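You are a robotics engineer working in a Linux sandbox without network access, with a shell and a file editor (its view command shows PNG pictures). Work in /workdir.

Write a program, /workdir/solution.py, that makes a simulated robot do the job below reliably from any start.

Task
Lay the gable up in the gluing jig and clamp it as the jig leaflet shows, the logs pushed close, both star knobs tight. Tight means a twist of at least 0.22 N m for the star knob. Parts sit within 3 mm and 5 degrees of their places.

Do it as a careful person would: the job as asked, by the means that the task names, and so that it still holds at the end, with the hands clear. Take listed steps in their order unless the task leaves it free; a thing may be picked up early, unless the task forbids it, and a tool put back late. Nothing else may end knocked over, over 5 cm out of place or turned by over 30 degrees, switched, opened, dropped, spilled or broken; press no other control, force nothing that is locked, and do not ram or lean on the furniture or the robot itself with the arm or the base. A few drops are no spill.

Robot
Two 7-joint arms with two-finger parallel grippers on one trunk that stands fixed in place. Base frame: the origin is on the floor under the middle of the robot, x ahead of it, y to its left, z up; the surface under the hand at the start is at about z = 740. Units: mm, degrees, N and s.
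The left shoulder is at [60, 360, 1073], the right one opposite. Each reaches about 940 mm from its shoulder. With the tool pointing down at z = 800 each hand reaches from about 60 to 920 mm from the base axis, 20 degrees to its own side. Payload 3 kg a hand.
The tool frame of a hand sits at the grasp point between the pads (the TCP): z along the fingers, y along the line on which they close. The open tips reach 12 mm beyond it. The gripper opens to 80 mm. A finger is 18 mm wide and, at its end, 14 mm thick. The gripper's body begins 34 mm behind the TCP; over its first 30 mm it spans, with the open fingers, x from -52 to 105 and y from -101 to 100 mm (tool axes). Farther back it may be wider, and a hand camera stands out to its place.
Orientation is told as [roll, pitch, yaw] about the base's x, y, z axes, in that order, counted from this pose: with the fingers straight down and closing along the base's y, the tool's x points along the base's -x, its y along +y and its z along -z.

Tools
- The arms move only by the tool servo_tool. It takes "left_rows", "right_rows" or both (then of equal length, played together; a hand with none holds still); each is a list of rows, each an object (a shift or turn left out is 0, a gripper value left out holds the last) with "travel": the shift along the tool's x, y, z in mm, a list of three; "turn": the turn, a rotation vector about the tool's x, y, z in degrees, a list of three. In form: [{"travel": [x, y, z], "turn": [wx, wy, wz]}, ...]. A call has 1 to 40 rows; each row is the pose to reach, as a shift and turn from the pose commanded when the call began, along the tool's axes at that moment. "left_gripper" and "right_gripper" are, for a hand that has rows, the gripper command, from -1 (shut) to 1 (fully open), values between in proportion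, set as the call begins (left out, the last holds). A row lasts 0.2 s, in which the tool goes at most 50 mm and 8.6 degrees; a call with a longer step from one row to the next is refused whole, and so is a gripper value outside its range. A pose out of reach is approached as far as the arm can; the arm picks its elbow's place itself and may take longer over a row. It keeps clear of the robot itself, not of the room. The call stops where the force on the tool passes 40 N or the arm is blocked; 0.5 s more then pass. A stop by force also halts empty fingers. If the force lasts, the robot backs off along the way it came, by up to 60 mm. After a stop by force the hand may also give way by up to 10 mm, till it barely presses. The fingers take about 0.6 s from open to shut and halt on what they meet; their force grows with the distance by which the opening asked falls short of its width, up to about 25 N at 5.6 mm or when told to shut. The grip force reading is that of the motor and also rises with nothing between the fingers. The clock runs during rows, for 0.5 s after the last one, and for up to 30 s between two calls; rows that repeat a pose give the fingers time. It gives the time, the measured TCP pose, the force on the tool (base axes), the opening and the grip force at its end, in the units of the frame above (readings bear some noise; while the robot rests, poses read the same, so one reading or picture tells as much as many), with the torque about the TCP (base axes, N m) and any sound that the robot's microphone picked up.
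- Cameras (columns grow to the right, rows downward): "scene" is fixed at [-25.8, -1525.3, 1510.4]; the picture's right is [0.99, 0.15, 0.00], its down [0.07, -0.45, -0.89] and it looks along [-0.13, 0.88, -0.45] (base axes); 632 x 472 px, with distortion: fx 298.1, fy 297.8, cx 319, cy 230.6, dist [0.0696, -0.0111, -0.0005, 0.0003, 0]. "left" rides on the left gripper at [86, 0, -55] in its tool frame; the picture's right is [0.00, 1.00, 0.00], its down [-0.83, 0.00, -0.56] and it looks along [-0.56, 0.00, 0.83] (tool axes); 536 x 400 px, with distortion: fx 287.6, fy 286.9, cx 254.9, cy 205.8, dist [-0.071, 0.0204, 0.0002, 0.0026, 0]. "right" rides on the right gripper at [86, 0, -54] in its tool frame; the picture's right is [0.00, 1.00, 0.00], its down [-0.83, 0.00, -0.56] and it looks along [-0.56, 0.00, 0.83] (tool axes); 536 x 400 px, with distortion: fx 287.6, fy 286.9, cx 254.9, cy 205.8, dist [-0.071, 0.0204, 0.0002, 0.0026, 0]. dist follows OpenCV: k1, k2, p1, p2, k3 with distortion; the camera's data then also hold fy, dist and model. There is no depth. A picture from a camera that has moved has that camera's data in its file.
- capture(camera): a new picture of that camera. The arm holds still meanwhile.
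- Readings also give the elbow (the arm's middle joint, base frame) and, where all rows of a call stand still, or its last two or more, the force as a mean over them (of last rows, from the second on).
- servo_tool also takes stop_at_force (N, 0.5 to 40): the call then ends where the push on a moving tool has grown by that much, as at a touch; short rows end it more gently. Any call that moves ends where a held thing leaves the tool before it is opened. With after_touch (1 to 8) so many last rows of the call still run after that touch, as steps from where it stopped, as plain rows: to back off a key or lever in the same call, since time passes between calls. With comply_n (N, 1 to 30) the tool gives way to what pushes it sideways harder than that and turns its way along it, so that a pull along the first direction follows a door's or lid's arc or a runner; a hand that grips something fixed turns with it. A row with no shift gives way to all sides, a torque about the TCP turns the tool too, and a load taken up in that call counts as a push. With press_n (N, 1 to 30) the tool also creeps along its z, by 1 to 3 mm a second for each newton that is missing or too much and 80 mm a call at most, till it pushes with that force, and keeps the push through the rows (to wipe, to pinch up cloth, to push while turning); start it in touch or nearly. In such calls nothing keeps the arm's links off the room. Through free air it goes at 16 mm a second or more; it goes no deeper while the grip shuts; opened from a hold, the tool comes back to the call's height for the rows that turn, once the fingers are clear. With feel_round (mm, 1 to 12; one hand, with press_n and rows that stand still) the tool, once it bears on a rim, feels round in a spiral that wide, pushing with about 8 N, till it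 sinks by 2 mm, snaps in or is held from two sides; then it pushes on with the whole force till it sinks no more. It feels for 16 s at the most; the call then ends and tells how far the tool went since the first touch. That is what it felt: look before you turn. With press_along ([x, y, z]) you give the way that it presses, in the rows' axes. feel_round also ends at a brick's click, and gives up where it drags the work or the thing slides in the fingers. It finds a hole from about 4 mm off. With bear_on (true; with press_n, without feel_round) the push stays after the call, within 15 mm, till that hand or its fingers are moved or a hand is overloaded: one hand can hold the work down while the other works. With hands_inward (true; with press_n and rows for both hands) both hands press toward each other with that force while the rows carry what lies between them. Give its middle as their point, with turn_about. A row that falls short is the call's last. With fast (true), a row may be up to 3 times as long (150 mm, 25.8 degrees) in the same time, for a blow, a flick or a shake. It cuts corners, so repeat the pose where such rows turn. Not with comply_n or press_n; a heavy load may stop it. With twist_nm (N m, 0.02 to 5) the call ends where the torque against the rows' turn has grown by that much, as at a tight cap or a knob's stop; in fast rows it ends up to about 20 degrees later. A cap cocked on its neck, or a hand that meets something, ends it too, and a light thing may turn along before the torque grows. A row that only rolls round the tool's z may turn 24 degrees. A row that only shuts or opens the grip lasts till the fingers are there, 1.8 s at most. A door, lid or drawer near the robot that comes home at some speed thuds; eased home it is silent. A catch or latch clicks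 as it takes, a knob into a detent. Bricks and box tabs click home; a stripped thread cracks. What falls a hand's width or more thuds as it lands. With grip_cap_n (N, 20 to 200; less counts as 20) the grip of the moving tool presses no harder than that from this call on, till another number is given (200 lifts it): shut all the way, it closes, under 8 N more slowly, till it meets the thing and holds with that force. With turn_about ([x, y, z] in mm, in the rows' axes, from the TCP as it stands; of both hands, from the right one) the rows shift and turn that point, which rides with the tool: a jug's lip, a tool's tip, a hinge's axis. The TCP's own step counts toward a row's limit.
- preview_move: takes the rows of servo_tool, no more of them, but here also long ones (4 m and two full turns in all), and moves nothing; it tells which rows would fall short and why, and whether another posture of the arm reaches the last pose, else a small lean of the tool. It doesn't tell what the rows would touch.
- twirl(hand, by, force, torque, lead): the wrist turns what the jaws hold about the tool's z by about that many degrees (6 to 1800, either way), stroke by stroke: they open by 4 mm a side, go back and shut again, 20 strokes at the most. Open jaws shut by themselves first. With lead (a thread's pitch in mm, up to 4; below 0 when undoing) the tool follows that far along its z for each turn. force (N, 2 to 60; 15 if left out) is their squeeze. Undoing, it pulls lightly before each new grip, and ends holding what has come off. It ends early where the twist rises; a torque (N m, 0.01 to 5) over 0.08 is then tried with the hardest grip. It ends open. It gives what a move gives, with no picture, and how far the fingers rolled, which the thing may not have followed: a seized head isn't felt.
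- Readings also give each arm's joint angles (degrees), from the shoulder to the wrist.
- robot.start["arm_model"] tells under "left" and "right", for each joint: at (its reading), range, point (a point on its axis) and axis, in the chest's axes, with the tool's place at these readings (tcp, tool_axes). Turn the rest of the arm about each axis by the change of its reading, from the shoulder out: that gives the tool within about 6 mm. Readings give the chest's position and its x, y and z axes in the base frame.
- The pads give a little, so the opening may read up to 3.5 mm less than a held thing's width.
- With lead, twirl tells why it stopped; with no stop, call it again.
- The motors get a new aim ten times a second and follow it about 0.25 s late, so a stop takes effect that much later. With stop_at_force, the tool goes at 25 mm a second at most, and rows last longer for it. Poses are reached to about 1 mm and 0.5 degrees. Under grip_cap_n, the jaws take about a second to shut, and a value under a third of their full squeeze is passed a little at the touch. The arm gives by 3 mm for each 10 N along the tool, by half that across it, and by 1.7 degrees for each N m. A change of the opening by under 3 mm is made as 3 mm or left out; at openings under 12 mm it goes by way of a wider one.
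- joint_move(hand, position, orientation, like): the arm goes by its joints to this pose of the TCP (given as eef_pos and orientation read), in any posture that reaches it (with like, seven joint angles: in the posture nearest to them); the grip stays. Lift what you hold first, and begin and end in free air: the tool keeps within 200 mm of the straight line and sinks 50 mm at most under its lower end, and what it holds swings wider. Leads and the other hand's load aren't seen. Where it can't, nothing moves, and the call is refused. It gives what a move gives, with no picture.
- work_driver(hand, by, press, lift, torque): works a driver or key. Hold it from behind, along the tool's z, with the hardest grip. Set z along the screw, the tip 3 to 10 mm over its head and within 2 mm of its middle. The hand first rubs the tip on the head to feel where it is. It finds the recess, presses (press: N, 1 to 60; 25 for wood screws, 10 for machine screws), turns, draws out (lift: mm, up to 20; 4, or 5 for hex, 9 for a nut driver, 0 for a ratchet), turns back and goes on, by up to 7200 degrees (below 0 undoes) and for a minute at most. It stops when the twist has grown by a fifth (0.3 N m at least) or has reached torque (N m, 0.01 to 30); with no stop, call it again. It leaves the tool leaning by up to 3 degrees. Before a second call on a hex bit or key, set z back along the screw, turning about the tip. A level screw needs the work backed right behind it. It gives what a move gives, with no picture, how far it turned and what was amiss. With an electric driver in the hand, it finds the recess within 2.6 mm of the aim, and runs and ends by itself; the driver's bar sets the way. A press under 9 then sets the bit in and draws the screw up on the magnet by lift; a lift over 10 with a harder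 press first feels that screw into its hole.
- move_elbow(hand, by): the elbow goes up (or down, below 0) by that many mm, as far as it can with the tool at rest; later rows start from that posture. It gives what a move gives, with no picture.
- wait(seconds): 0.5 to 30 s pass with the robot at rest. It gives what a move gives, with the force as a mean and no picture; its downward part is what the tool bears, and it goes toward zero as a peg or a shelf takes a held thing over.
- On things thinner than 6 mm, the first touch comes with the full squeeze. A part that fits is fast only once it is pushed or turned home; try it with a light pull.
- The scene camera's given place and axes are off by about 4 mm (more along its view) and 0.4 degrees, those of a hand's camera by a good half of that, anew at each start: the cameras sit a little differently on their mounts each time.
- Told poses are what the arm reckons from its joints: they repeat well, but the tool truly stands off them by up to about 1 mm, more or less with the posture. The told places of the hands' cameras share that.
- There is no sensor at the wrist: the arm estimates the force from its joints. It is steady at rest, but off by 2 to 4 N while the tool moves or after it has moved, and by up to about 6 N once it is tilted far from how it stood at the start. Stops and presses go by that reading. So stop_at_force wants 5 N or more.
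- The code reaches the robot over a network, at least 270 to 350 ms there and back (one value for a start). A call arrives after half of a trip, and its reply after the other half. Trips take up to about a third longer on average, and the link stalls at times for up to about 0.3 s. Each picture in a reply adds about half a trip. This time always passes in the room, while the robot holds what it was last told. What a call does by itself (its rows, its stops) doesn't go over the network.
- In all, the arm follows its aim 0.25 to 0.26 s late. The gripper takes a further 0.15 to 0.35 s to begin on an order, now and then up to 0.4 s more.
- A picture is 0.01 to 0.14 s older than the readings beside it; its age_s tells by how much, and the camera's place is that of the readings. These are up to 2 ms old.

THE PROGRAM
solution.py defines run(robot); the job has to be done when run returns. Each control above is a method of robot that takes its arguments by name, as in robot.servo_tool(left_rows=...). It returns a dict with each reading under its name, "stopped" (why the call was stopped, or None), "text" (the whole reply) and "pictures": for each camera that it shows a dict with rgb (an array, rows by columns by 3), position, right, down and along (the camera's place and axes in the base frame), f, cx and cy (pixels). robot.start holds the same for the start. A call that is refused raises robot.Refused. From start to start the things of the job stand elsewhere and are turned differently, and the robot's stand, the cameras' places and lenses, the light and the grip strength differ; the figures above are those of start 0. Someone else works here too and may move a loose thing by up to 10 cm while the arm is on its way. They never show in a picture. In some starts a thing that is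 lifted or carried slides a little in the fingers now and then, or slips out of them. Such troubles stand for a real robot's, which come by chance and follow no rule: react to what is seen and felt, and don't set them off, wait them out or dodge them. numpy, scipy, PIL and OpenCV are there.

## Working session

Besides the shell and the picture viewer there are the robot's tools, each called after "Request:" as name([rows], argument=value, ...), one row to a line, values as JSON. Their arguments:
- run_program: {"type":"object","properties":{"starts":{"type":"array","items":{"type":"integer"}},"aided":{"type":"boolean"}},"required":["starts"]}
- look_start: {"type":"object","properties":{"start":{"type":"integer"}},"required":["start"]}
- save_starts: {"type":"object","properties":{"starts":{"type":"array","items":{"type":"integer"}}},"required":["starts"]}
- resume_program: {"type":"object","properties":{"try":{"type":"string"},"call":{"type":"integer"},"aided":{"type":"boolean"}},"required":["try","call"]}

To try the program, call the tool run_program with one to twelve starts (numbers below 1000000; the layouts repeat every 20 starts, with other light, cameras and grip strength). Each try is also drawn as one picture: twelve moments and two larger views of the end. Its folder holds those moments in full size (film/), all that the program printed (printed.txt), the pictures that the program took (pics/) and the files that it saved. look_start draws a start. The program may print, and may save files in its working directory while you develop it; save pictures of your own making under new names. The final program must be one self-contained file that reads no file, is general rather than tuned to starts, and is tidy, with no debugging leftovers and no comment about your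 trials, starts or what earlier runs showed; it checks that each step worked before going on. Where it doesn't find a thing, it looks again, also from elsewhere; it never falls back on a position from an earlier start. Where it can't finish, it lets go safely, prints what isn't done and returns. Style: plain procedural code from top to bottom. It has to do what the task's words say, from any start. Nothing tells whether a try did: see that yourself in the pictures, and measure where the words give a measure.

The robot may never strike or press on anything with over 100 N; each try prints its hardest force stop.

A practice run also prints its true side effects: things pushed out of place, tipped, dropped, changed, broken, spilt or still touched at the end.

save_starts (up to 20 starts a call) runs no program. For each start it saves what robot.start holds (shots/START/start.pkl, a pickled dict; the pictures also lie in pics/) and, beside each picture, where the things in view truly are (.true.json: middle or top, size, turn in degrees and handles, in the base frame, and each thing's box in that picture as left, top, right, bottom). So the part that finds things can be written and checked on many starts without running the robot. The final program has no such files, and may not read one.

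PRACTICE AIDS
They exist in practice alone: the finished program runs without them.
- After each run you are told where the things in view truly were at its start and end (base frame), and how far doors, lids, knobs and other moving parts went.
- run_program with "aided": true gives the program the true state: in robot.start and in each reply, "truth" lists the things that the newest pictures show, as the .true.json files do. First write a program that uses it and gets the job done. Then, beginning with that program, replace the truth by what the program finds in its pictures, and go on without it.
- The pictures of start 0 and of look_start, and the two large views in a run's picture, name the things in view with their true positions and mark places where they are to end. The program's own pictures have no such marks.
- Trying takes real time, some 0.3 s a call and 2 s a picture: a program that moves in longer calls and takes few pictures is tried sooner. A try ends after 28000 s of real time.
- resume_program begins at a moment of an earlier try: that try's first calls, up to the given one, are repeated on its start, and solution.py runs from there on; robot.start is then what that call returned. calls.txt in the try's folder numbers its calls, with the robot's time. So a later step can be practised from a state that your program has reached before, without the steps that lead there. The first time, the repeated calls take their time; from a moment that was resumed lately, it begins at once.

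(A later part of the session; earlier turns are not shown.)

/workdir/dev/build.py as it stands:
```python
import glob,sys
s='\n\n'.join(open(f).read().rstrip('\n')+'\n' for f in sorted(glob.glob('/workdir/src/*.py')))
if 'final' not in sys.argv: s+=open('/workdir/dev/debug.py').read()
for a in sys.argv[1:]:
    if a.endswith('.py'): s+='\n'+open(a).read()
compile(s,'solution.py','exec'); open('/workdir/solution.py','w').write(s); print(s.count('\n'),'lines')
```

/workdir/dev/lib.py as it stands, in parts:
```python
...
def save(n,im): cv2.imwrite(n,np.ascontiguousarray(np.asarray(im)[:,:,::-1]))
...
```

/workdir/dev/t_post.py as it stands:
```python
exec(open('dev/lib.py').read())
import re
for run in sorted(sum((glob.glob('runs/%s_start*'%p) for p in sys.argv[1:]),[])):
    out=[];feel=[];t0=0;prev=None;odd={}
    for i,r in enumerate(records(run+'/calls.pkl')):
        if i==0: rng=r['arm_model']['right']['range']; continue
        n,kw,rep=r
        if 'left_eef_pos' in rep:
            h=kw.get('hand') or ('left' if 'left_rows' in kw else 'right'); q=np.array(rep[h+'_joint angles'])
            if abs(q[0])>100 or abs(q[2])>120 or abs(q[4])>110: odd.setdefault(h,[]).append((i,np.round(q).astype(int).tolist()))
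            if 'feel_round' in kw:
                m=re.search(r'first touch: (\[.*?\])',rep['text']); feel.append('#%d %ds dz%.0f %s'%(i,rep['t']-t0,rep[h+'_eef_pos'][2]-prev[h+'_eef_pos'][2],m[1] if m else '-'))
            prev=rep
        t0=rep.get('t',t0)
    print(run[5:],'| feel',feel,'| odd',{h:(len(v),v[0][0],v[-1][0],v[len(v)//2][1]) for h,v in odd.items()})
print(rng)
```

Request:
run_program(starts=[285,287,288,289,293,295,297,299], aided=true)

```text
start 285: the program ran to its end; ended at 1065 s after 311 calls; force stops 0; side effects: none; picture: runs/042_start285/film.png
truly, at the start (base frame, mm): eaves mitered log middle [475.0, 371.0, 756.0], turned -90.0 degrees; lower mitered log middle [314.0, 327.0, 756.0], turned 131.0 degrees; upper mitered log middle [553.0, 314.0, 756.0], turned 90.0 degrees; peak mitered log middle [322.0, 456.0, 756.0], turned -178.0 degrees; heel spacer middle [519.0, -266.0, 756.0], turned -52.0 degrees; clamping bar middle [304.0, -157.0, 755.0], turned 117.0 degrees; clamping bar middle [400.0, -215.0, 755.0], turned -90.0 degrees; star knob middle [592.0, -283.0, 759.0], turned -70.0 degrees; star knob middle [516.0, -348.0, 759.0], turned 1.0 degrees; gable stock board middle [450.0, 375.0, 744.0], turned -90.0 degrees; jig leaflet middle [724.0, 128.0, 873.0], turned -92.0 degrees; doll blanket middle [744.0, 525.0, 761.0], its own corners [[713.0, 525.0, 741.0], [721.0, 426.0, 742.0], [759.0, 457.0, 753.0], [848.0, 642.0, 750.0]], 29% lying open; gluing jig middle [470.0, 70.0, 771.0], turned -90.0 degrees; clamp board middle [450.0, -235.0, 751.0], turned -90.0 degrees; bed leaflet middle [739.0, -350.0, 873.0], turned -90.0 degrees
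truly, at the end (base frame, mm): eaves mitered log middle [408.0, 72.0, 768.0], turned -90.0 degrees; lower mitered log middle [427.0, 72.0, 768.0], turned -90.0 degrees; upper mitered log middle [447.0, 72.0, 768.0], turned -90.0 degrees; peak mitered log middle [467.0, 72.0, 768.0], turned -90.0 degrees; heel spacer middle [543.0, 107.0, 768.0], turned -31.0 degrees; clamping bar middle [476.0, 38.0, 781.0], turned -1.0 degrees; thick washer middle [502.0, 37.0, 789.0], turned -77.0 degrees; heel spacer middle [544.0, 38.0, 768.0], turned -18.0 degrees; clamping bar middle [475.0, 107.0, 781.0], turned 1.0 degrees; star knob middle [502.0, 37.0, 801.0], turned -11.0 degrees; star knob middle [502.0, 107.0, 801.0], turned 5.0 degrees
truly, parts that move: gift box left side turns from 90 (shut) to 0 (open) degrees: 0 at the start, 0 to 0 on the way, 0 at the end; gift box left lid wing turns from 90 (shut) to 0 (open) degrees: 0 at the start, 0 to 0 on the way, 0 at the end; gift box left back ear turns from 90 (shut) to 0 (open) degrees: 0 at the start, 0 to 0 on the way, 0 at the end
Setback: the knob is no longer where it was
The gable is laid up and clamped.

start 287: the program ran to its end; ended at 861 s after 248 calls; force stops 0; side effects: none; picture: runs/042_start287/film.png
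truly, at the start (base frame, mm): eaves mitered log middle [558.0, 322.0, 756.0], turned -89.0 degrees; lower mitered log middle [427.0, 336.0, 756.0], turned -89.0 degrees; upper mitered log middle [623.0, 315.0, 756.0], turned -89.0 degrees; peak mitered log middle [489.0, 402.0, 756.0], turned -112.0 degrees; heel spacer middle [412.0, -210.0, 756.0], turned 106.0 degrees; clamping bar middle [635.0, -429.0, 755.0], turned -78.0 degrees; thick washer middle [570.0, -195.0, 758.0], turned -90.0 degrees; heel spacer middle [509.0, -478.0, 747.0], turned -146.0 degrees; clamping bar middle [407.0, -327.0, 755.0], turned 58.0 degrees; thick washer middle [570.0, -265.0, 758.0], turned -90.0 degrees; star knob middle [514.0, -371.0, 759.0], turned 149.0 degrees; star knob middle [668.0, -229.0, 759.0], turned -112.0 degrees; clamp board middle [550.0, -285.0, 751.0], turned -90.0 degrees; gable stock board middle [532.0, 326.0, 744.0], turned -89.0 degrees; gluing jig middle [570.0, 20.0, 771.0], turned -90.0 degrees; bed leaflet middle [839.0, -400.0, 873.0], turned -90.0 degrees
truly, at the end (base frame, mm): eaves mitered log middle [509.0, 21.0, 768.0], turned -90.0 degrees; lower mitered log middle [528.0, 20.0, 768.0], turned -90.0 degrees; upper mitered log middle [548.0, 20.0, 768.0], turned -90.0 degrees; peak mitered log middle [567.0, 20.0, 768.0], turned -90.0 degrees; clamping bar middle [576.0, -15.0, 781.0], turned 0.0 degrees; thick washer middle [603.0, -16.0, 789.0], turned -74.0 degrees; clamping bar middle [576.0, 55.0, 781.0], turned 0.0 degrees; star knob middle [602.0, -15.0, 801.0], turned -133.0 degrees
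The gable is laid up and clamped.

start 288: the program ran to its end; ended at 889 s after 248 calls; force stops 0; side effects: none; picture: runs/042_start288/film.png
truly, at the start (base frame, mm): eaves mitered log middle [475.0, 271.0, 756.0], turned -90.0 degrees; lower mitered log middle [308.0, 348.0, 756.0], turned -114.0 degrees; upper mitered log middle [540.0, 263.0, 756.0], turned -90.0 degrees; peak mitered log middle [410.0, 279.0, 756.0], turned -90.0 degrees; clamping bar middle [303.0, -405.0, 755.0], turned -87.0 degrees; heel spacer middle [553.0, -343.0, 756.0], turned 68.0 degrees; clamping bar middle [477.0, -447.0, 755.0], turned 146.0 degrees; star knob middle [537.0, -263.0, 759.0], turned 161.0 degrees; star knob middle [493.0, -326.0, 759.0], turned -86.0 degrees; bed leaflet middle [739.0, -450.0, 873.0], turned -90.0 degrees; gable stock board middle [450.0, 275.0, 744.0], turned -90.0 degrees; clamp board middle [426.0, -332.0, 751.0], turned -92.0 degrees; jig leaflet middle [725.0, 71.0, 873.0], turned -90.0 degrees; gluing jig middle [470.0, -30.0, 771.0], turned -90.0 degrees; doll blanket middle [744.0, 425.0, 761.0], its own corners [[713.0, 425.0, 741.0], [721.0, 326.0, 742.0], [759.0, 357.0, 753.0], [848.0, 542.0, 750.0]], 29% lying open
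truly, at the end (base frame, mm): eaves mitered log middle [409.0, -30.0, 768.0], turned -90.0 degrees; lower mitered log middle [429.0, -30.0, 768.0], turned -90.0 degrees; upper mitered log middle [448.0, -30.0, 768.0], turned -90.0 degrees; peak mitered log middle [468.0, -30.0, 768.0], turned -90.0 degrees; heel spacer middle [545.0, -65.0, 768.0], turned -62.0 degrees; clamping bar middle [477.0, -65.0, 781.0], turned 0.0 degrees; thick washer middle [502.0, -65.0, 789.0], turned -76.0 degrees; heel spacer middle [545.0, 5.0, 768.0], turned 97.0 degrees; clamping bar middle [477.0, 5.0, 781.0], turned 0.0 degrees; star knob middle [503.0, 5.0, 801.0], turned 142.0 degrees
truly, parts that move: gift box lid flap turns from 90 (shut) to 0 (open) degrees: 0 at the start, 0 to 0 on the way, 0 at the end; gift box lid turns from 90 (shut) to 0 (open) degrees: 0 at the start, 0 to 0 on the way, 0 at the end
The gable is laid up and clamped.

start 289: the program ran to its end; ended at 938 s after 264 calls; force stops 0; side effects: none; picture: runs/042_start289/film.png
truly, at the start (base frame, mm): eaves mitered log middle [625.0, 371.0, 756.0], turned -90.0 degrees; lower mitered log middle [484.0, 417.0, 756.0], turned -61.0 degrees; upper mitered log middle [690.0, 363.0, 756.0], turned -90.0 degrees; peak mitered log middle [560.0, 379.0, 756.0], turned -90.0 degrees; heel spacer middle [722.0, -287.0, 756.0], turned -45.0 degrees; clamping bar middle [480.0, -214.0, 755.0], turned -94.0 degrees; thick washer middle [615.0, -153.0, 758.0], turned -94.0 degrees; heel spacer middle [518.0, -381.0, 756.0], turned 20.0 degrees; clamping bar middle [533.0, -197.0, 755.0], turned -104.0 degrees; thick washer middle [610.0, -223.0, 758.0], turned -94.0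 degrees; star knob middle [604.0, -367.0, 759.0], turned 168.0 degrees; star knob middle [682.0, -382.0, 759.0], turned -128.0 degrees; clamp board middle [589.0, -241.0, 751.0], turned -94.0 degrees; gable stock board middle [600.0, 375.0, 744.0], turned -90.0 degrees; gluing jig middle [620.0, 70.0, 771.0], turned -90.0 degrees; jig leaflet middle [875.0, 109.0, 873.0], turned -89.0 degrees
truly, at the end (base frame, mm): eaves mitered log middle [559.0, 69.0, 768.0], turned -90.0 degrees; lower mitered log middle [578.0, 69.0, 768.0], turned -90.0 degrees; upper mitered log middle [598.0, 69.0, 768.0], turned -90.0 degrees; peak mitered log middle [617.0, 68.0, 768.0], turned -91.0 degrees; heel spacer middle [694.0, 33.0, 768.0], turned -15.0 degrees; clamping bar middle [627.0, 34.0, 781.0], turned 0.0 degrees; thick washer middle [652.0, 33.0, 789.0], turned -79.0 degrees; heel spacer middle [695.0, 103.0, 768.0], turned 45.0 degrees; clamping bar middle [627.0, 104.0, 781.0], turned -1.0 degrees; star knob middle [652.0, 33.0, 801.0], turned 158.0 degrees; star knob middle [653.0, 103.0, 801.0], turned -135.0 degrees
Setback: the peak log is no longer where it was
The gable is laid up and clamped.

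start 293: the program ran to its end; ended at 951 s after 273 calls; force stops 0; side effects: none; picture: runs/042_start293/film.png
truly, at the start (base frame, mm): eaves mitered log middle [525.0, 271.0, 756.0], turned -90.0 degrees; lower mitered log middle [420.0, 358.0, 756.0], turned -92.0 degrees; upper mitered log middle [590.0, 263.0, 756.0], turned -90.0 degrees; peak mitered log middle [342.0, 232.0, 755.0], turned -114.0 degrees; heel spacer middle [567.0, -304.0, 756.0], turned -168.0 degrees; clamping bar middle [351.0, -265.0, 755.0], turned 60.0 degrees; thick washer middle [521.0, -247.0, 758.0], turned -90.0 degrees; heel spacer middle [624.0, -315.0, 756.0], turned 175.0 degrees; clamping bar middle [441.0, -287.0, 755.0], turned 83.0 degrees; thick washer middle [521.0, -317.0, 758.0], turned -90.0 degrees; star knob middle [648.0, -448.0, 759.0], turned -63.0 degrees; star knob middle [573.0, -415.0, 759.0], turned 38.0 degrees; bed leaflet middle [789.0, -450.0, 873.0], turned -90.0 degrees; clamp board middle [501.0, -337.0, 751.0], turned -90.0 degrees; gable stock board middle [500.0, 275.0, 744.0], turned -90.0 degrees; jig leaflet middle [785.0, 20.0, 873.0], turned -90.0 degrees
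truly, at the end (base frame, mm): eaves mitered log middle [458.0, -32.0, 768.0], turned -90.0 degrees; lower mitered log middle [477.0, -31.0, 768.0], turned -90.0 degrees; upper mitered log middle [497.0, -31.0, 768.0], turned -90.0 degrees; peak mitered log middle [517.0, -32.0, 768.0], turned -90.0 degrees; heel spacer middle [594.0, 3.0, 768.0], turned -138.0 degrees; clamping bar middle [525.0, -67.0, 781.0], turned 0.0 degrees; thick washer middle [551.0, -67.0, 789.0], turned -76.0 degrees; heel spacer middle [593.0, -67.0, 768.0], turned -156.0 degrees; clamping bar middle [526.0, 3.0, 781.0], turned 0.0 degrees; star knob middle [552.0, -67.0, 801.0], turned -72.0 degrees; star knob middle [552.0, 3.0, 801.0], turned 39.0 degrees
truly, parts that move: gift box left side turns from 90 (shut) to 0 (open) degrees: 0 at the start, 0 to 0 on the way, 0 at the end; gift box left back ear turns from 90 (shut) to 0 (open) degrees: 0 at the start, 0 to 0 on the way, 0 at the end; gift box left front ear turns from 90 (shut) to 0 (open) degrees: -0 at the start, -0 to -0 on the way, -0 at the end
The gable is laid up and clamped.

start 295: the program ran to its end; ended at 901 s after 251 calls; force stops 0; side effects: none; picture: runs/042_start295/film.png
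truly, at the start (base frame, mm): eaves mitered log middle [475.0, 221.0, 756.0], turned -90.0 degrees; upper mitered log middle [540.0, 213.0, 756.0], turned -90.0 degrees; peak mitered log middle [396.0, 276.0, 756.0], turned -37.0 degrees; heel spacer middle [589.0, -412.0, 756.0], turned 78.0 degrees; clamping bar middle [352.0, -389.0, 755.0], turned 92.0 degrees; heel spacer middle [538.0, -410.0, 756.0], turned -39.0 degrees; clamping bar middle [393.0, -369.0, 755.0], turned -87.0 degrees; star knob middle [474.0, -422.0, 759.0], turned 176.0 degrees; star knob middle [589.0, -468.0, 759.0], turned 158.0 degrees; gable stock board middle [450.0, 225.0, 744.0], turned -90.0 degrees; bed leaflet middle [739.0, -500.0, 873.0], turned -90.0 degrees; jig leaflet middle [728.0, -48.0, 873.0], turned -91.0 degrees; doll blanket middle [744.0, 375.0, 761.0], its own corners [[713.0, 375.0, 741.0], [721.0, 276.0, 742.0], [759.0, 307.0, 753.0], [848.0, 492.0, 750.0]], 29% lying open; clamp board middle [444.0, -387.0, 751.0], turned -87.0 degrees; gluing jig middle [470.0, -80.0, 771.0], turned -90.0 degrees
truly, at the end (base frame, mm): eaves mitered log middle [409.0, -80.0, 768.0], turned -90.0 degrees; lower mitered log middle [428.0, -80.0, 768.0], turned -90.0 degrees; upper mitered log middle [448.0, -80.0, 768.0], turned -90.0 degrees; peak mitered log middle [468.0, -81.0, 768.0], turned -90.0 degrees; clamping bar middle [477.0, -116.0, 781.0], turned 0.0 degrees; thick washer middle [503.0, -116.0, 789.0], turned -74.0 degrees; clamping bar middle [477.0, -46.0, 781.0], turned 0.0 degrees; star knob middle [503.0, -46.0, 801.0], turned 163.0 degrees; star knob middle [503.0, -116.0, 801.0], turned 157.0 degrees
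The gable is laid up and clamped.

start 297: the program ran to its end; ended at 1187 s after 368 calls; force stops 0; side effects: none; picture: runs/042_start297/film.png
truly, at the start (base frame, mm): eaves mitered log middle [677.0, 273.0, 756.0], turned -94.0 degrees; lower mitered log middle [509.0, 326.0, 756.0], turned -87.0 degrees; upper mitered log middle [741.0, 261.0, 756.0], turned -94.0 degrees; peak mitered log middle [595.0, 354.0, 756.0], turned -120.0 degrees; heel spacer middle [494.0, -392.0, 753.0], turned -179.0 degrees; clamping bar middle [523.0, -277.0, 755.0], turned 116.0 degrees; thick washer middle [671.0, -251.0, 758.0], turned -90.0 degrees; heel spacer middle [734.0, -440.0, 756.0], turned -42.0 degrees; clamping bar middle [601.0, -321.0, 755.0], turned -90.0 degrees; thick washer middle [671.0, -321.0, 758.0], turned -90.0 degrees; star knob middle [679.0, -386.0, 759.0], turned -104.0 degrees; star knob middle [782.0, -336.0, 759.0], turned -27.0 degrees; gable stock board middle [652.0, 279.0, 744.0], turned -94.0 degrees; clamp board middle [651.0, -341.0, 751.0], turned -90.0 degrees; gluing jig middle [670.0, -30.0, 771.0], turned -90.0 degrees; jig leaflet middle [935.0, 20.0, 873.0], turned -90.0 degrees
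truly, at the end (base frame, mm): eaves mitered log middle [609.0, -31.0, 768.0], turned -90.0 degrees; lower mitered log middle [628.0, -30.0, 768.0], turned -90.0 degrees; upper mitered log middle [648.0, -30.0, 768.0], turned -90.0 degrees; peak mitered log middle [668.0, -30.0, 768.0], turned -90.0 degrees; clamping bar middle [676.0, -65.0, 781.0], turned 0.0 degrees; clamping bar middle [676.0, 4.0, 781.0], turned 1.0 degrees; star knob middle [703.0, 5.0, 801.0], turned -116.0 degrees; star knob middle [703.0, -65.0, 801.0], turned -73.0 degrees
truly, parts that move: gift box left lid wing turns from 90 (shut) to 0 (open) degrees: 0 at the start, 0 to 0 on the way, 0 at the end; gift box left back ear turns from 90 (shut) to 0 (open) degrees: 0 at the start, 0 to 0 on the way, 0 at the end; gift box left side turns from 90 (shut) to 0 (open) degrees: 0 at the start, 0 to 0 on the way, 0 at the end; gift box left front ear turns from 90 (shut) to 0 (open) degrees: -0 at the start, -0 to -0 on the way, -0 at the end
Setback: the eaves log slipped out of the fingers
Setback: the eaves log is no longer where it was
Setback: the right arm did not get there
The gable is laid up and clamped.

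start 299: the program ran to its end; ended at 929 s after 256 calls; force stops 0; side effects: none; picture: runs/042_start299/film.png
truly, at the start (base frame, mm): eaves mitered log middle [525.0, 321.0, 756.0], turned -90.0 degrees; lower mitered log middle [353.0, 288.0, 756.0], turned -90.0 degrees; upper mitered log middle [564.0, 303.0, 756.0], turned 85.0 degrees; peak mitered log middle [645.0, 380.0, 756.0], turned 123.0 degrees; clamping bar middle [512.0, -391.0, 755.0], turned 77.0 degrees; thick washer middle [520.0, -195.0, 758.0], turned -90.0 degrees; heel spacer middle [657.0, -286.0, 753.0], turned 90.0 degrees; clamping bar middle [450.0, -265.0, 755.0], turned -90.0 degrees; thick washer middle [520.0, -265.0, 758.0], turned -90.0 degrees; star knob middle [629.0, -234.0, 759.0], turned -38.0 degrees; star knob middle [327.0, -335.0, 750.0], turned 128.0 degrees; gable stock board middle [500.0, 325.0, 744.0], turned -90.0 degrees; jig leaflet middle [772.0, 78.0, 873.0], turned -92.0 degrees; gluing jig middle [520.0, 20.0, 771.0], turned -90.0 degrees; doll blanket middle [794.0, 475.0, 761.0], its own corners [[763.0, 475.0, 741.0], [771.0, 377.0, 742.0], [809.0, 408.0, 753.0], [898.0, 593.0, 750.0]], 29% lying open; clamp board middle [500.0, -285.0, 751.0], turned -90.0 degrees
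truly, at the end (base frame, mm): eaves mitered log middle [459.0, 21.0, 768.0], turned -90.0 degrees; lower mitered log middle [479.0, 21.0, 768.0], turned -90.0 degrees; upper mitered log middle [498.0, 21.0, 768.0], turned -90.0 degrees; peak mitered log middle [518.0, 20.0, 768.0], turned -90.0 degrees; heel spacer middle [595.0, 55.0, 768.0], turned 154.0 degrees; clamping bar middle [527.0, 55.0, 781.0], turned 0.0 degrees; thick washer middle [553.0, -15.0, 789.0], turned -75.0 degrees; heel spacer middle [595.0, -14.0, 768.0], turned -180.0 degrees; clamping bar middle [527.0, -15.0, 781.0], turned 0.0 degrees; thick washer middle [552.0, 55.0, 789.0], turned -75.0 degrees; star knob middle [553.0, 55.0, 801.0], turned -62.0 degrees; star knob middle [553.0, -15.0, 801.0], turned 112.0 degrees
The gable is laid up and clamped.
```

```bash
cd /workdir && export OMP_NUM_THREADS=1 OPENBLAS_NUM_THREADS=1 && python dev/t_post.py 042 | sed "s/'//g" | cut -c1-230; for r in runs/042_*; do echo "== $r"; grep -E "PUSHED|MISHAP|ASIDE|SHORT|UNWOUND|DRAG|TIGHTENED|thread False" $r/trace.txt | cut -c1-170; done
```

```text
042_start285 | feel [#269 6s dz-3 [-0.8, -0.4, -3.3]] | odd {right: (33, 72, 174, [-112, -29, 130, 140, 48, 30, -36]), left: (22, 92, 204, [152, -37, -118, 146, -69, 35, 2])}
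042_start287 | feel [#129 7s dz-23 [0.5, 0.3, -0.8]] | odd {}
042_start288 | feel [] | odd {}
042_start289 | feel [#141 7s dz-23 [-0.6, -0.9, -0.3], #236 3s dz-3 [-0.3, -0.2, 0.0]] | odd {}
042_start293 | feel [#184 3s dz-8 [-0.1, -0.1, -7.5], #242 5s dz-0 [-0.2, -0.8, 0.0], #244 5s dz0 [-0.1, -0.3, 0.0], #246 5s dz0 [-0.4, -0.8, 0.0]] | odd {right: (34, 34, 192, [-109, 20, 105, 164, -34, 37, 28])}
042_start295 | feel [#241 5s dz-3 [-0.3, -0.4, 0.0]] | odd {}
042_start297 | feel [#212 4s dz-23 [-0.9, -0.4, -22.6], #340 7s dz-4 [-2.2, -0.9, -4.0]] | odd {right: (5, 252, 257, [-59, 35, 42, 140, -155, 18, -35])}
042_start299 | feel [#246 6s dz-4 [-0.8, 0.2, -3.4]] | odd {}
[[-164.0, 164.0], [-99.0, 99.0], [-164.0, 164.0], [6.0, 174.0], [-164.0, 164.0], [-33.0, 179.0], [-209.0, 119.0]]
== runs/042_start285
 368 #153 ASIDE [('spacer', [311.9, 71.8, 747.5, 0.0, 0.0, -1.9], np.float64(0.87))]
 420 #179 UNWOUND [24.6, 14.7, 6.1, 98.4, -1.8, 66.9, 31.4]
 596 #255 PUSHED AGAIN 3
 825 #280 MISHAP in take the knob is no longer where it was
== runs/042_start287
== runs/042_start288
== runs/042_start289
  79 #34 MISHAP in take the peak log is no longer where it was
== runs/042_start293
 458 #200 UNWOUND [-47.7, 0.6, 49.3, 123.4, -0.4, 56.3, 1.9]
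== runs/042_start295
== runs/042_start297
 214 #96 MISHAP in put the eaves log slipped out of the fingers
 242 #108 MISHAP in look_closer the eaves log is no longer where it was
 402 #164 ASIDE [('eaves log', [512.0, -27.9, 747.3, 0.2, -0.1, 88.5], np.float64(0.69))]
 470 #190 PUSHED AGAIN 3
 540 #225    SHORT ['right hand out of reach, approached as far as the arm can: row 1 (row 1: joint 6 at its end (1 is at the shoulder); short by 4.0 mm and 1.0 degrees)'
 543 #225 MISHAP in take the right arm did not get there
 560 #237 UNWOUND [6.2, -8.9, 7.0, 128.5, 0.8, 60.2, 12.7]
== runs/042_start299
```

```bash
cd /workdir && python dev/build.py final && md5sum solution.py dev/final_036.py && wc solution.py && grep -n -i -E "truth|debug|trial|start [0-9]|open\(|pickle|imwrite|save" solution.py | head -20; awk 'length>120' solution.py | wc -l; python -c "import ast;ast.parse(open('solution.py').read())"; diff dev/final_036.py solution.py
```

```text
1594 lines
fe8bb91e7b6ff4fd14d6aa78447c706e  solution.py
09aee03b0759f1fdc3a18599c8de072b  dev/final_036.py
 1594  9878 74817 solution.py
1099:    trials = []
1104:        trials.append((support(views, "jig", pose), pose, job.mount[hand]))
1105:    score, pose, job.mount[hand] = max(trials, key=lambda trial: trial[0])
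0
1057c1057
<     """Make room for this hand by parking the other one."""
---
>     """Make room for this hand by parking the other one, and unwind its arm if that is twisted far round."""
1060a1061,1062
>     if np.abs(job.reply[f"{hand}_joint angles"][0:5:2]).max() > 110:
>         unwind(hand)
1353c1355
<     """Lower a part over its post; where it catches, feel for the hole. Tell whether it went on."""
---
>     """Lower a part over its post; where it catches twice, feel for the hole. Tell whether it went on."""
1360c1362
<     for radius in (2.5, 2.5, 4):
---
>     for radius in (0, 2.5, 2.5, 4):
1364,1365c1366,1368
<         down = tool_frame(job.aim[hand])[:3, :3].T @ [0, 0, -1]
<         play(hand, [job.aim[hand]] * 3, press_n=8, feel_round=radius, press_along=down.tolist())
---
>         if radius:
>             down = tool_frame(job.aim[hand])[:3, :3].T @ [0, 0, -1]
>             play(hand, [job.aim[hand]] * 3, press_n=8, feel_round=radius, press_along=down.tolist())
```

```bash
cd /workdir && cp solution.py dev/final_v6.py && cp -r src src_v6_final 2>/dev/null; ls runs | tail -5
```

```text
042_start289
042_start293
042_start295
042_start297
042_start299
```

Request:
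run_program(starts=[300,301,302,303,304,305,306,307,308,309])

```text
start 300: the program ran to its end; ended at 997 s after 290 calls; force stops 0; side effects: none; picture: runs/043_start300/film.png
truly, at the start (base frame, mm): eaves mitered log middle [625.0, 321.0, 756.0], turned -90.0 degrees; lower mitered log middle [462.0, 302.0, 756.0], turned -70.0 degrees; upper mitered log middle [690.0, 313.0, 756.0], turned -90.0 degrees; peak mitered log middle [560.0, 403.0, 756.0], turned -118.0 degrees; heel spacer middle [523.0, -412.0, 756.0], turned -54.0 degrees; clamping bar middle [439.0, -377.0, 751.0], turned 92.0 degrees; thick washer middle [610.0, -201.0, 758.0], turned -88.0 degrees; clamping bar middle [530.0, -264.0, 755.0], turned 91.0 degrees; thick washer middle [613.0, -271.0, 758.0], turned -88.0 degrees; star knob middle [758.0, -267.0, 753.0], turned 166.0 degrees; star knob middle [673.0, -414.0, 759.0], turned 39.0 degrees; clamp board middle [594.0, -292.0, 751.0], turned -88.0 degrees; gable stock board middle [600.0, 325.0, 744.0], turned -90.0 degrees; bed leaflet middle [889.0, -400.0, 873.0], turned -90.0 degrees; gluing jig middle [620.0, 20.0, 771.0], turned -90.0 degrees; jig leaflet middle [872.0, 54.0, 873.0], turned -89.0 degrees
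truly, at the end (base frame, mm): eaves mitered log middle [560.0, 20.0, 768.0], turned -90.0 degrees; lower mitered log middle [580.0, 21.0, 768.0], turned -90.0 degrees; upper mitered log middle [599.0, 20.0, 768.0], turned -90.0 degrees; peak mitered log middle [619.0, 20.0, 768.0], turned -90.0 degrees; heel spacer middle [696.0, 55.0, 768.0], turned -23.0 degrees; clamping bar middle [628.0, -15.0, 781.0], turned 0.0 degrees; thick washer middle [654.0, -15.0, 789.0], turned -72.0 degrees; clamping bar middle [628.0, 55.0, 781.0], turned 0.0 degrees; thick washer middle [653.0, 55.0, 789.0], turned -74.0 degrees; star knob middle [654.0, -15.0, 801.0], turned 138.0 degrees; star knob middle [654.0, 55.0, 801.0], turned 28.0 degrees
truly, parts that move: gift box left side turns from 90 (shut) to 0 (open) degrees: 0 at the start, 0 to 0 on the way, 0 at the end; gift box left back ear turns from 90 (shut) to 0 (open) degrees: 0 at the start, 0 to 0 on the way, 0 at the end; gift box left lid wing turns from 90 (shut) to 0 (open) degrees: 0 at the start, 0 to 0 on the way, 0 at the end; gift box left front ear turns from 90 (shut) to 0 (open) degrees: -0 at the start, -0 to -0 on the way, -0 at the end
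Setback: the upper log slipped out of the fingers
The gable is laid up and clamped.

start 301: the program ran to its end; ended at 952 s after 277 calls; force stops 0; side effects: none; picture: runs/043_start301/film.png
truly, at the start (base frame, mm): eaves mitered log middle [625.0, 271.0, 756.0], turned -90.0 degrees; lower mitered log middle [495.0, 287.0, 756.0], turned -90.0 degrees; upper mitered log middle [677.0, 238.0, 756.0], turned 95.0 degrees; peak mitered log middle [553.0, 385.0, 756.0], turned -103.0 degrees; heel spacer middle [726.0, -426.0, 756.0], turned 158.0 degrees; clamping bar middle [480.0, -421.0, 755.0], turned 89.0 degrees; thick washer middle [620.0, -245.0, 758.0], turned -90.0 degrees; heel spacer middle [724.0, -472.0, 756.0], turned -155.0 degrees; clamping bar middle [550.0, -315.0, 755.0], turned -90.0 degrees; thick washer middle [620.0, -315.0, 758.0], turned -90.0 degrees; star knob middle [527.0, -474.0, 759.0], turned -92.0 degrees; star knob middle [762.0, -373.0, 751.0], turned -83.0 degrees; gable stock board middle [600.0, 275.0, 744.0], turned -90.0 degrees; gluing jig middle [620.0, -30.0, 771.0], turned -90.0 degrees; clamp board middle [600.0, -335.0, 751.0], turned -90.0 degrees; jig leaflet middle [875.0, -4.0, 873.0], turned -92.0 degrees
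truly, at the end (base frame, mm): eaves mitered log middle [559.0, -30.0, 768.0], turned -90.0 degrees; lower mitered log middle [579.0, -31.0, 768.0], turned -90.0 degrees; upper mitered log middle [598.0, -31.0, 768.0], turned -90.0 degrees; peak mitered log middle [618.0, -30.0, 768.0], turned -90.0 degrees; clamping bar middle [628.0, 5.0, 781.0], turned 0.0 degrees; thick washer middle [654.0, -65.0, 789.0], turned -91.0 degrees; clamping bar middle [627.0, -66.0, 781.0], turned 0.0 degrees; star knob middle [654.0, 5.0, 801.0], turned -86.0 degrees; star knob middle [654.0, -65.0, 801.0], turned -131.0 degrees
Setback: the lower log slipped out of the fingers
The gable is laid up and clamped.

start 302: the program ran to its end; ended at 961 s after 269 calls; force stops 0; side effects: none; picture: runs/043_start302/film.png
truly, at the start (base frame, mm): eaves mitered log middle [525.0, 371.0, 756.0], turned -90.0 degrees; lower mitered log middle [380.0, 452.0, 756.0], turned 92.0 degrees; upper mitered log middle [590.0, 363.0, 756.0], turned -90.0 degrees; peak mitered log middle [461.0, 397.0, 756.0], turned 113.0 degrees; heel spacer middle [568.0, -329.0, 756.0], turned -38.0 degrees; clamping bar middle [450.0, -215.0, 755.0], turned -90.0 degrees; star knob middle [631.0, -195.0, 759.0], turned -45.0 degrees; star knob middle [365.0, -158.0, 759.0], turned 166.0 degrees; jig leaflet middle [780.0, 202.0, 873.0], turned -91.0 degrees; bed leaflet middle [789.0, -350.0, 873.0], turned -90.0 degrees; gable stock board middle [500.0, 375.0, 744.0], turned -90.0 degrees; clamp board middle [500.0, -235.0, 751.0], turned -90.0 degrees; gluing jig middle [520.0, 70.0, 771.0], turned -90.0 degrees; doll blanket middle [794.0, 525.0, 761.0], its own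 corners [[763.0, 525.0, 741.0], [771.0, 426.0, 742.0], [809.0, 457.0, 753.0], [898.0, 642.0, 750.0]], 29% lying open
truly, at the end (base frame, mm): eaves mitered log middle [460.0, 70.0, 768.0], turned -91.0 degrees; lower mitered log middle [480.0, 69.0, 768.0], turned -91.0 degrees; upper mitered log middle [499.0, 70.0, 768.0], turned -91.0 degrees; peak mitered log middle [519.0, 69.0, 768.0], turned -91.0 degrees; heel spacer middle [596.0, 104.0, 768.0], turned -75.0 degrees; clamping bar middle [528.0, 35.0, 781.0], turned 0.0 degrees; thick washer middle [555.0, 34.0, 789.0], turned -90.0 degrees; heel spacer middle [596.0, 34.0, 768.0], turned -12.0 degrees; clamping bar middle [529.0, 105.0, 781.0], turned 0.0 degrees; star knob middle [555.0, 104.0, 801.0], turned -74.0 degrees; star knob middle [554.0, 34.0, 801.0], turned 121.0 degrees
Setback: the peak log is no longer where it was
The gable is laid up and clamped.

start 303: the program ran to its end; ended at 1926 s after 496 calls; force stops 0; side effects: none; picture: runs/043_start303/film.png
truly, at the start (base frame, mm): eaves mitered log middle [649.0, 256.0, 756.0], turned -90.0 degrees; lower mitered log middle [510.0, 228.0, 756.0], turned 106.0 degrees; upper mitered log middle [713.0, 272.0, 756.0], turned -89.0 degrees; peak mitered log middle [582.0, 285.0, 756.0], turned -89.0 degrees; heel spacer middle [541.0, -447.0, 756.0], turned 147.0 degrees; clamping bar middle [540.0, -315.0, 755.0], turned -90.0 degrees; thick washer middle [670.0, -245.0, 758.0], turned -90.0 degrees; heel spacer middle [652.0, -493.0, 747.0], turned -110.0 degrees; clamping bar middle [600.0, -315.0, 755.0], turned -90.0 degrees; thick washer middle [670.0, -315.0, 758.0], turned -90.0 degrees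; star knob middle [763.0, -309.0, 759.0], turned 72.0 degrees; star knob middle [816.0, -426.0, 753.0], turned 115.0 degrees; gable stock board middle [622.0, 282.0, 744.0], turned -89.0 degrees; clamp board middle [650.0, -335.0, 751.0], turned -90.0 degrees; gluing jig middle [670.0, -30.0, 771.0], turned -90.0 degrees
truly, at the end (base frame, mm): eaves mitered log middle [609.0, -30.0, 768.0], turned -90.0 degrees; lower mitered log middle [629.0, -30.0, 768.0], turned -90.0 degrees; upper mitered log middle [648.0, -30.0, 768.0], turned -90.0 degrees; peak mitered log middle [668.0, -30.0, 768.0], turned -90.0 degrees; clamping bar middle [677.0, 5.0, 781.0], turned 0.0 degrees; clamping bar middle [677.0, -65.0, 781.0], turned 0.0 degrees; star knob middle [703.0, 5.0, 801.0], turned 71.0 degrees; star knob middle [703.0, -65.0, 801.0], turned 60.0 degrees
Setback: the upper log slipped out of the fingers
Setback: the knob is no longer where it was
Setback: the knob is no longer where it was
Setback: the knob is no longer where it was
Setback: the knob is no longer where it was
The gable is laid up and clamped.

start 304: the program ran to its end; ended at 935 s after 261 calls; force stops 0; side effects: none; picture: runs/043_start304/film.png
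truly, at the start (base frame, mm): eaves mitered log middle [625.0, 421.0, 756.0], turned -90.0 degrees; lower mitered log middle [434.0, 364.0, 752.0], turned 100.0 degrees; upper mitered log middle [690.0, 413.0, 756.0], turned -90.0 degrees; peak mitered log middle [531.0, 474.0, 756.0], turned 86.0 degrees; heel spacer middle [641.0, -261.0, 756.0], turned 81.0 degrees; clamping bar middle [454.0, -239.0, 753.0], turned -71.0 degrees; thick washer middle [634.0, -97.0, 758.0], turned -90.0 degrees; heel spacer middle [702.0, -314.0, 756.0], turned -154.0 degrees; clamping bar middle [570.0, -247.0, 755.0], turned -96.0 degrees; thick washer middle [634.0, -167.0, 758.0], turned -90.0 degrees; star knob middle [754.0, -180.0, 759.0], turned -97.0 degrees; star knob middle [712.0, -113.0, 759.0], turned 144.0 degrees; gable stock board middle [600.0, 425.0, 744.0], turned -90.0 degrees; clamp board middle [614.0, -187.0, 751.0], turned -90.0 degrees; gluing jig middle [620.0, 120.0, 771.0], turned -90.0 degrees
truly, at the end (base frame, mm): eaves mitered log middle [559.0, 120.0, 768.0], turned -90.0 degrees; lower mitered log middle [579.0, 120.0, 768.0], turned -90.0 degrees; upper mitered log middle [598.0, 120.0, 768.0], turned -90.0 degrees; peak mitered log middle [618.0, 120.0, 768.0], turned -90.0 degrees; heel spacer middle [695.0, 154.0, 768.0], turned 102.0 degrees; clamping bar middle [628.0, 154.0, 781.0], turned 0.0 degrees; thick washer middle [653.0, 155.0, 789.0], turned -75.0 degrees; heel spacer middle [695.0, 84.0, 768.0], turned -133.0 degrees; clamping bar middle [627.0, 84.0, 781.0], turned 0.0 degrees; star knob middle [653.0, 84.0, 801.0], turned -116.0 degrees; star knob middle [653.0, 154.0, 801.0], turned 97.0 degrees
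The gable is laid up and clamped.

start 305: the program ran to its end; ended at 919 s after 267 calls; force stops 0; side effects: none; picture: runs/043_start305/film.png
truly, at the start (base frame, mm): eaves mitered log middle [475.0, 371.0, 756.0], turned -90.0 degrees; lower mitered log middle [314.0, 327.0, 756.0], turned 131.0 degrees; upper mitered log middle [553.0, 314.0, 756.0], turned 90.0 degrees; peak mitered log middle [322.0, 456.0, 756.0], turned -178.0 degrees; heel spacer middle [519.0, -266.0, 756.0], turned -52.0 degrees; clamping bar middle [304.0, -157.0, 755.0], turned 117.0 degrees; thick washer middle [470.0, -145.0, 758.0], turned -90.0 degrees; clamping bar middle [400.0, -215.0, 755.0], turned -90.0 degrees; thick washer middle [470.0, -215.0, 758.0], turned -90.0 degrees; star knob middle [592.0, -283.0, 759.0], turned -70.0 degrees; star knob middle [516.0, -348.0, 759.0], turned 1.0 degrees; clamp board middle [450.0, -235.0, 751.0], turned -90.0 degrees; gable stock board middle [450.0, 375.0, 744.0], turned -90.0 degrees; gluing jig middle [470.0, 70.0, 771.0], turned -90.0 degrees; bed leaflet middle [739.0, -350.0, 873.0], turned -90.0 degrees; jig leaflet middle [723.0, 129.0, 873.0], turned -92.0 degrees
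truly, at the end (base frame, mm): eaves mitered log middle [409.0, 70.0, 768.0], turned -90.0 degrees; lower mitered log middle [428.0, 70.0, 768.0], turned -90.0 degrees; upper mitered log middle [448.0, 70.0, 768.0], turned -90.0 degrees; peak mitered log middle [467.0, 69.0, 768.0], turned -90.0 degrees; heel spacer middle [545.0, 104.0, 768.0], turned -22.0 degrees; clamping bar middle [476.0, 35.0, 781.0], turned 0.0 degrees; thick washer middle [502.0, 34.0, 789.0], turned -89.0 degrees; heel spacer middle [544.0, 34.0, 768.0], turned 44.0 degrees; clamping bar middle [477.0, 104.0, 781.0], turned 0.0 degrees; star knob middle [503.0, 104.0, 801.0], turned -4.0 degrees
The gable is laid up and clamped.

start 306: the program ran to its end; ended at 919 s after 252 calls; force stops 0; side effects: none; picture: runs/043_start306/film.png
truly, at the start (base frame, mm): eaves mitered log middle [475.0, 421.0, 756.0], turned -90.0 degrees; lower mitered log middle [345.0, 437.0, 756.0], turned -90.0 degrees; upper mitered log middle [540.0, 413.0, 756.0], turned -90.0 degrees; peak mitered log middle [437.0, 526.0, 756.0], turned -84.0 degrees; heel spacer middle [456.0, -277.0, 756.0], turned -3.0 degrees; clamping bar middle [318.0, -210.0, 755.0], turned 121.0 degrees; thick washer middle [482.0, -104.0, 758.0], turned -89.0 degrees; heel spacer middle [386.0, -331.0, 756.0], turned 161.0 degrees; clamping bar middle [414.0, -176.0, 755.0], turned -89.0 degrees; thick washer middle [484.0, -174.0, 758.0], turned -89.0 degrees; star knob middle [568.0, -299.0, 759.0], turned 92.0 degrees; star knob middle [549.0, -189.0, 759.0], turned 99.0 degrees; gable stock board middle [450.0, 425.0, 744.0], turned -90.0 degrees; clamp board middle [464.0, -195.0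, 751.0], turned -89.0 degrees; gluing jig middle [470.0, 120.0, 771.0], turned -90.0 degrees
truly, at the end (base frame, mm): eaves mitered log middle [410.0, 119.0, 768.0], turned -90.0 degrees; lower mitered log middle [430.0, 119.0, 768.0], turned -90.0 degrees; upper mitered log middle [449.0, 119.0, 768.0], turned -90.0 degrees; peak mitered log middle [469.0, 119.0, 768.0], turned -90.0 degrees; heel spacer middle [546.0, 153.0, 768.0], turned 27.0 degrees; clamping bar middle [478.0, 84.0, 781.0], turned -1.0 degrees; thick washer middle [504.0, 83.0, 789.0], turned -74.0 degrees; heel spacer middle [546.0, 84.0, 768.0], turned -167.0 degrees; clamping bar middle [478.0, 153.0, 781.0], turned 0.0 degrees
The gable is laid up and clamped.

start 307: the program ran to its end; ended at 968 s after 276 calls; force stops 0; side effects: none; picture: runs/043_start307/film.png
truly, at the start (base frame, mm): eaves mitered log middle [558.0, 322.0, 756.0], turned -89.0 degrees; lower mitered log middle [427.0, 336.0, 756.0], turned -89.0 degrees; upper mitered log middle [623.0, 315.0, 756.0], turned -89.0 degrees; peak mitered log middle [489.0, 402.0, 756.0], turned -112.0 degrees; heel spacer middle [412.0, -210.0, 756.0], turned 106.0 degrees; clamping bar middle [635.0, -429.0, 755.0], turned -78.0 degrees; thick washer middle [570.0, -195.0, 758.0], turned -90.0 degrees; heel spacer middle [509.0, -478.0, 747.0], turned -146.0 degrees; clamping bar middle [407.0, -327.0, 755.0], turned 58.0 degrees; thick washer middle [570.0, -265.0, 758.0], turned -90.0 degrees; star knob middle [514.0, -371.0, 759.0], turned 149.0 degrees; star knob middle [668.0, -229.0, 759.0], turned -112.0 degrees; gable stock board middle [533.0, 326.0, 744.0], turned -89.0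 degrees; jig leaflet middle [835.0, 70.0, 873.0], turned -90.0 degrees; gluing jig middle [570.0, 20.0, 771.0], turned -90.0 degrees; clamp board middle [550.0, -285.0, 751.0], turned -90.0 degrees
truly, at the end (base frame, mm): eaves mitered log middle [510.0, 20.0, 768.0], turned -90.0 degrees; lower mitered log middle [529.0, 20.0, 768.0], turned -90.0 degrees; upper mitered log middle [549.0, 20.0, 768.0], turned -90.0 degrees; peak mitered log middle [568.0, 19.0, 768.0], turned -90.0 degrees; clamping bar middle [578.0, -16.0, 781.0], turned 0.0 degrees; thick washer middle [603.0, -16.0, 789.0], turned -75.0 degrees; clamping bar middle [577.0, 54.0, 781.0], turned 0.0 degrees; star knob middle [604.0, 55.0, 801.0], turned 141.0 degrees; star knob middle [603.0, -15.0, 801.0], turned -130.0 degrees
Setback: the peak log slipped out of the fingers
The gable is laid up and clamped.

start 308: the program ran to its end; ended at 914 s after 255 calls; force stops 0; side effects: none; picture: runs/043_start308/film.png
truly, at the start (base frame, mm): eaves mitered log middle [475.0, 271.0, 756.0], turned -90.0 degrees; lower mitered log middle [308.0, 348.0, 756.0], turned -114.0 degrees; upper mitered log middle [540.0, 263.0, 756.0], turned -90.0 degrees; peak mitered log middle [410.0, 279.0, 756.0], turned -90.0 degrees; heel spacer middle [416.0, -351.0, 756.0], turned -92.0 degrees; clamping bar middle [303.0, -405.0, 755.0], turned -87.0 degrees; thick washer middle [449.0, -243.0, 758.0], turned -92.0 degrees; heel spacer middle [553.0, -342.0, 756.0], turned 68.0 degrees; clamping bar middle [477.0, -446.0, 755.0], turned 146.0 degrees; thick washer middle [447.0, -312.0, 758.0], turned -92.0 degrees; star knob middle [537.0, -263.0, 759.0],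 turned 161.0 degrees; star knob middle [493.0, -326.0, 759.0], turned -86.0 degrees; gable stock board middle [450.0, 275.0, 744.0], turned -90.0 degrees; clamp board middle [426.0, -332.0, 751.0], turned -92.0 degrees; gluing jig middle [470.0, -30.0, 771.0], turned -90.0 degrees; jig leaflet middle [725.0, 71.0, 873.0], turned -90.0 degrees
truly, at the end (base frame, mm): eaves mitered log middle [409.0, -30.0, 768.0], turned -91.0 degrees; lower mitered log middle [429.0, -31.0, 768.0], turned -91.0 degrees; upper mitered log middle [448.0, -32.0, 768.0], turned -91.0 degrees; peak mitered log middle [468.0, -32.0, 768.0], turned -91.0 degrees; thick washer middle [503.0, -67.0, 789.0], turned -77.0 degrees; star knob middle [503.0, 3.0, 801.0], turned 143.0 degrees
truly, parts that move: gift box left lid wing turns from 90 (shut) to 0 (open) degrees: 0 at the start, 0 to 0 on the way, 0 at the end; gift box lid turns from 90 (shut) to 0 (open) degrees: 0 at the start, 0 to 0 on the way, 0 at the end; gift box back wall turns from 90 (shut) to 0 (open) degrees: -0 at the start, -0 to -0 on the way, -0 at the end
The gable is laid up and clamped.

start 309: the program ran to its end; ended at 931 s after 265 calls; force stops 0; side effects: none; picture: runs/043_start309/film.png
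truly, at the start (base frame, mm): eaves mitered log middle [625.0, 371.0, 756.0], turned -90.0 degrees; lower mitered log middle [484.0, 417.0, 756.0], turned -61.0 degrees; upper mitered log middle [690.0, 363.0, 756.0], turned -90.0 degrees; peak mitered log middle [560.0, 379.0, 756.0], turned -90.0 degrees; heel spacer middle [722.0, -287.0, 756.0], turned -45.0 degrees; clamping bar middle [480.0, -214.0, 755.0], turned -94.0 degrees; thick washer middle [615.0, -153.0, 758.0], turned -94.0 degrees; heel spacer middle [518.0, -381.0, 756.0], turned 20.0 degrees; clamping bar middle [533.0, -197.0, 755.0], turned -104.0 degrees; thick washer middle [610.0, -223.0, 758.0], turned -94.0 degrees; star knob middle [604.0, -367.0, 759.0], turned 168.0 degrees; star knob middle [682.0, -382.0, 759.0], turned -128.0 degrees; gable stock board middle [600.0, 375.0, 744.0], turned -90.0 degrees; gluing jig middle [620.0, 70.0, 771.0], turned -90.0 degrees; clamp board middle [589.0, -241.0, 751.0], turned -94.0 degrees; jig leaflet middle [875.0, 109.0, 873.0], turned -89.0 degrees
truly, at the end (base frame, mm): eaves mitered log middle [559.0, 70.0, 768.0], turned -90.0 degrees; lower mitered log middle [578.0, 70.0, 768.0], turned -90.0 degrees; upper mitered log middle [598.0, 70.0, 768.0], turned 90.0 degrees; peak mitered log middle [617.0, 70.0, 768.0], turned -90.0 degrees; heel spacer middle [694.0, 35.0, 768.0], turned -16.0 degrees; clamping bar middle [627.0, 35.0, 781.0], turned -1.0 degrees; thick washer middle [652.0, 35.0, 789.0], turned -80.0 degrees; heel spacer middle [694.0, 105.0, 768.0], turned 45.0 degrees; clamping bar middle [626.0, 104.0, 781.0], turned 0.0 degrees; star knob middle [652.0, 35.0, 801.0], turned 158.0 degrees
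Setback: the upper log slipped out of the fingers
The gable is laid up and clamped.
```

```bash
cd /workdir && cat dev/montage.py | head -40; python - <<'E'
import glob
from PIL import Image, ImageDraw
ims=[]
for n in range(300,310):
    f=sorted(glob.glob(f'runs/043_start{n}/pics/*.png'))[-1]
    im=Image.open(f).convert('RGB').rotate(180)
    ImageDraw.Draw(im).text((5,5),f"{n} {f.split('/')[-1]}",fill=(255,0,0))
    ims.append(im)
W,H=536,400
M=Image.new('RGB',(W*4,H*3))
for i,im in enumerate(ims):
    M.paste(im.resize((W,H)),((i%4)*W,(i//4)*H))
M.save('dev/m043.png')
E
```

```text
import cv2,sys,numpy as np
run=sys.argv[1]; ims=[]
for n in sys.argv[2:]:
    import glob
    f=glob.glob(f'runs/{run}/pics/{int(n):03d}_*.png')[0]; im=cv2.imread(f); im=(255*(im/255.)**0.6).astype(np.uint8)[::-1,::-1].copy()
    cv2.putText(im,n,(5,20),0,0.7,(0,255,255),2); ims.append(im)
while len(ims)%3: ims.append(ims[0]*0)
cv2.imwrite('/tmp/a.png',np.vstack([np.hstack(ims[i:i+3]) for i in range(0,len(ims),3)]))
```

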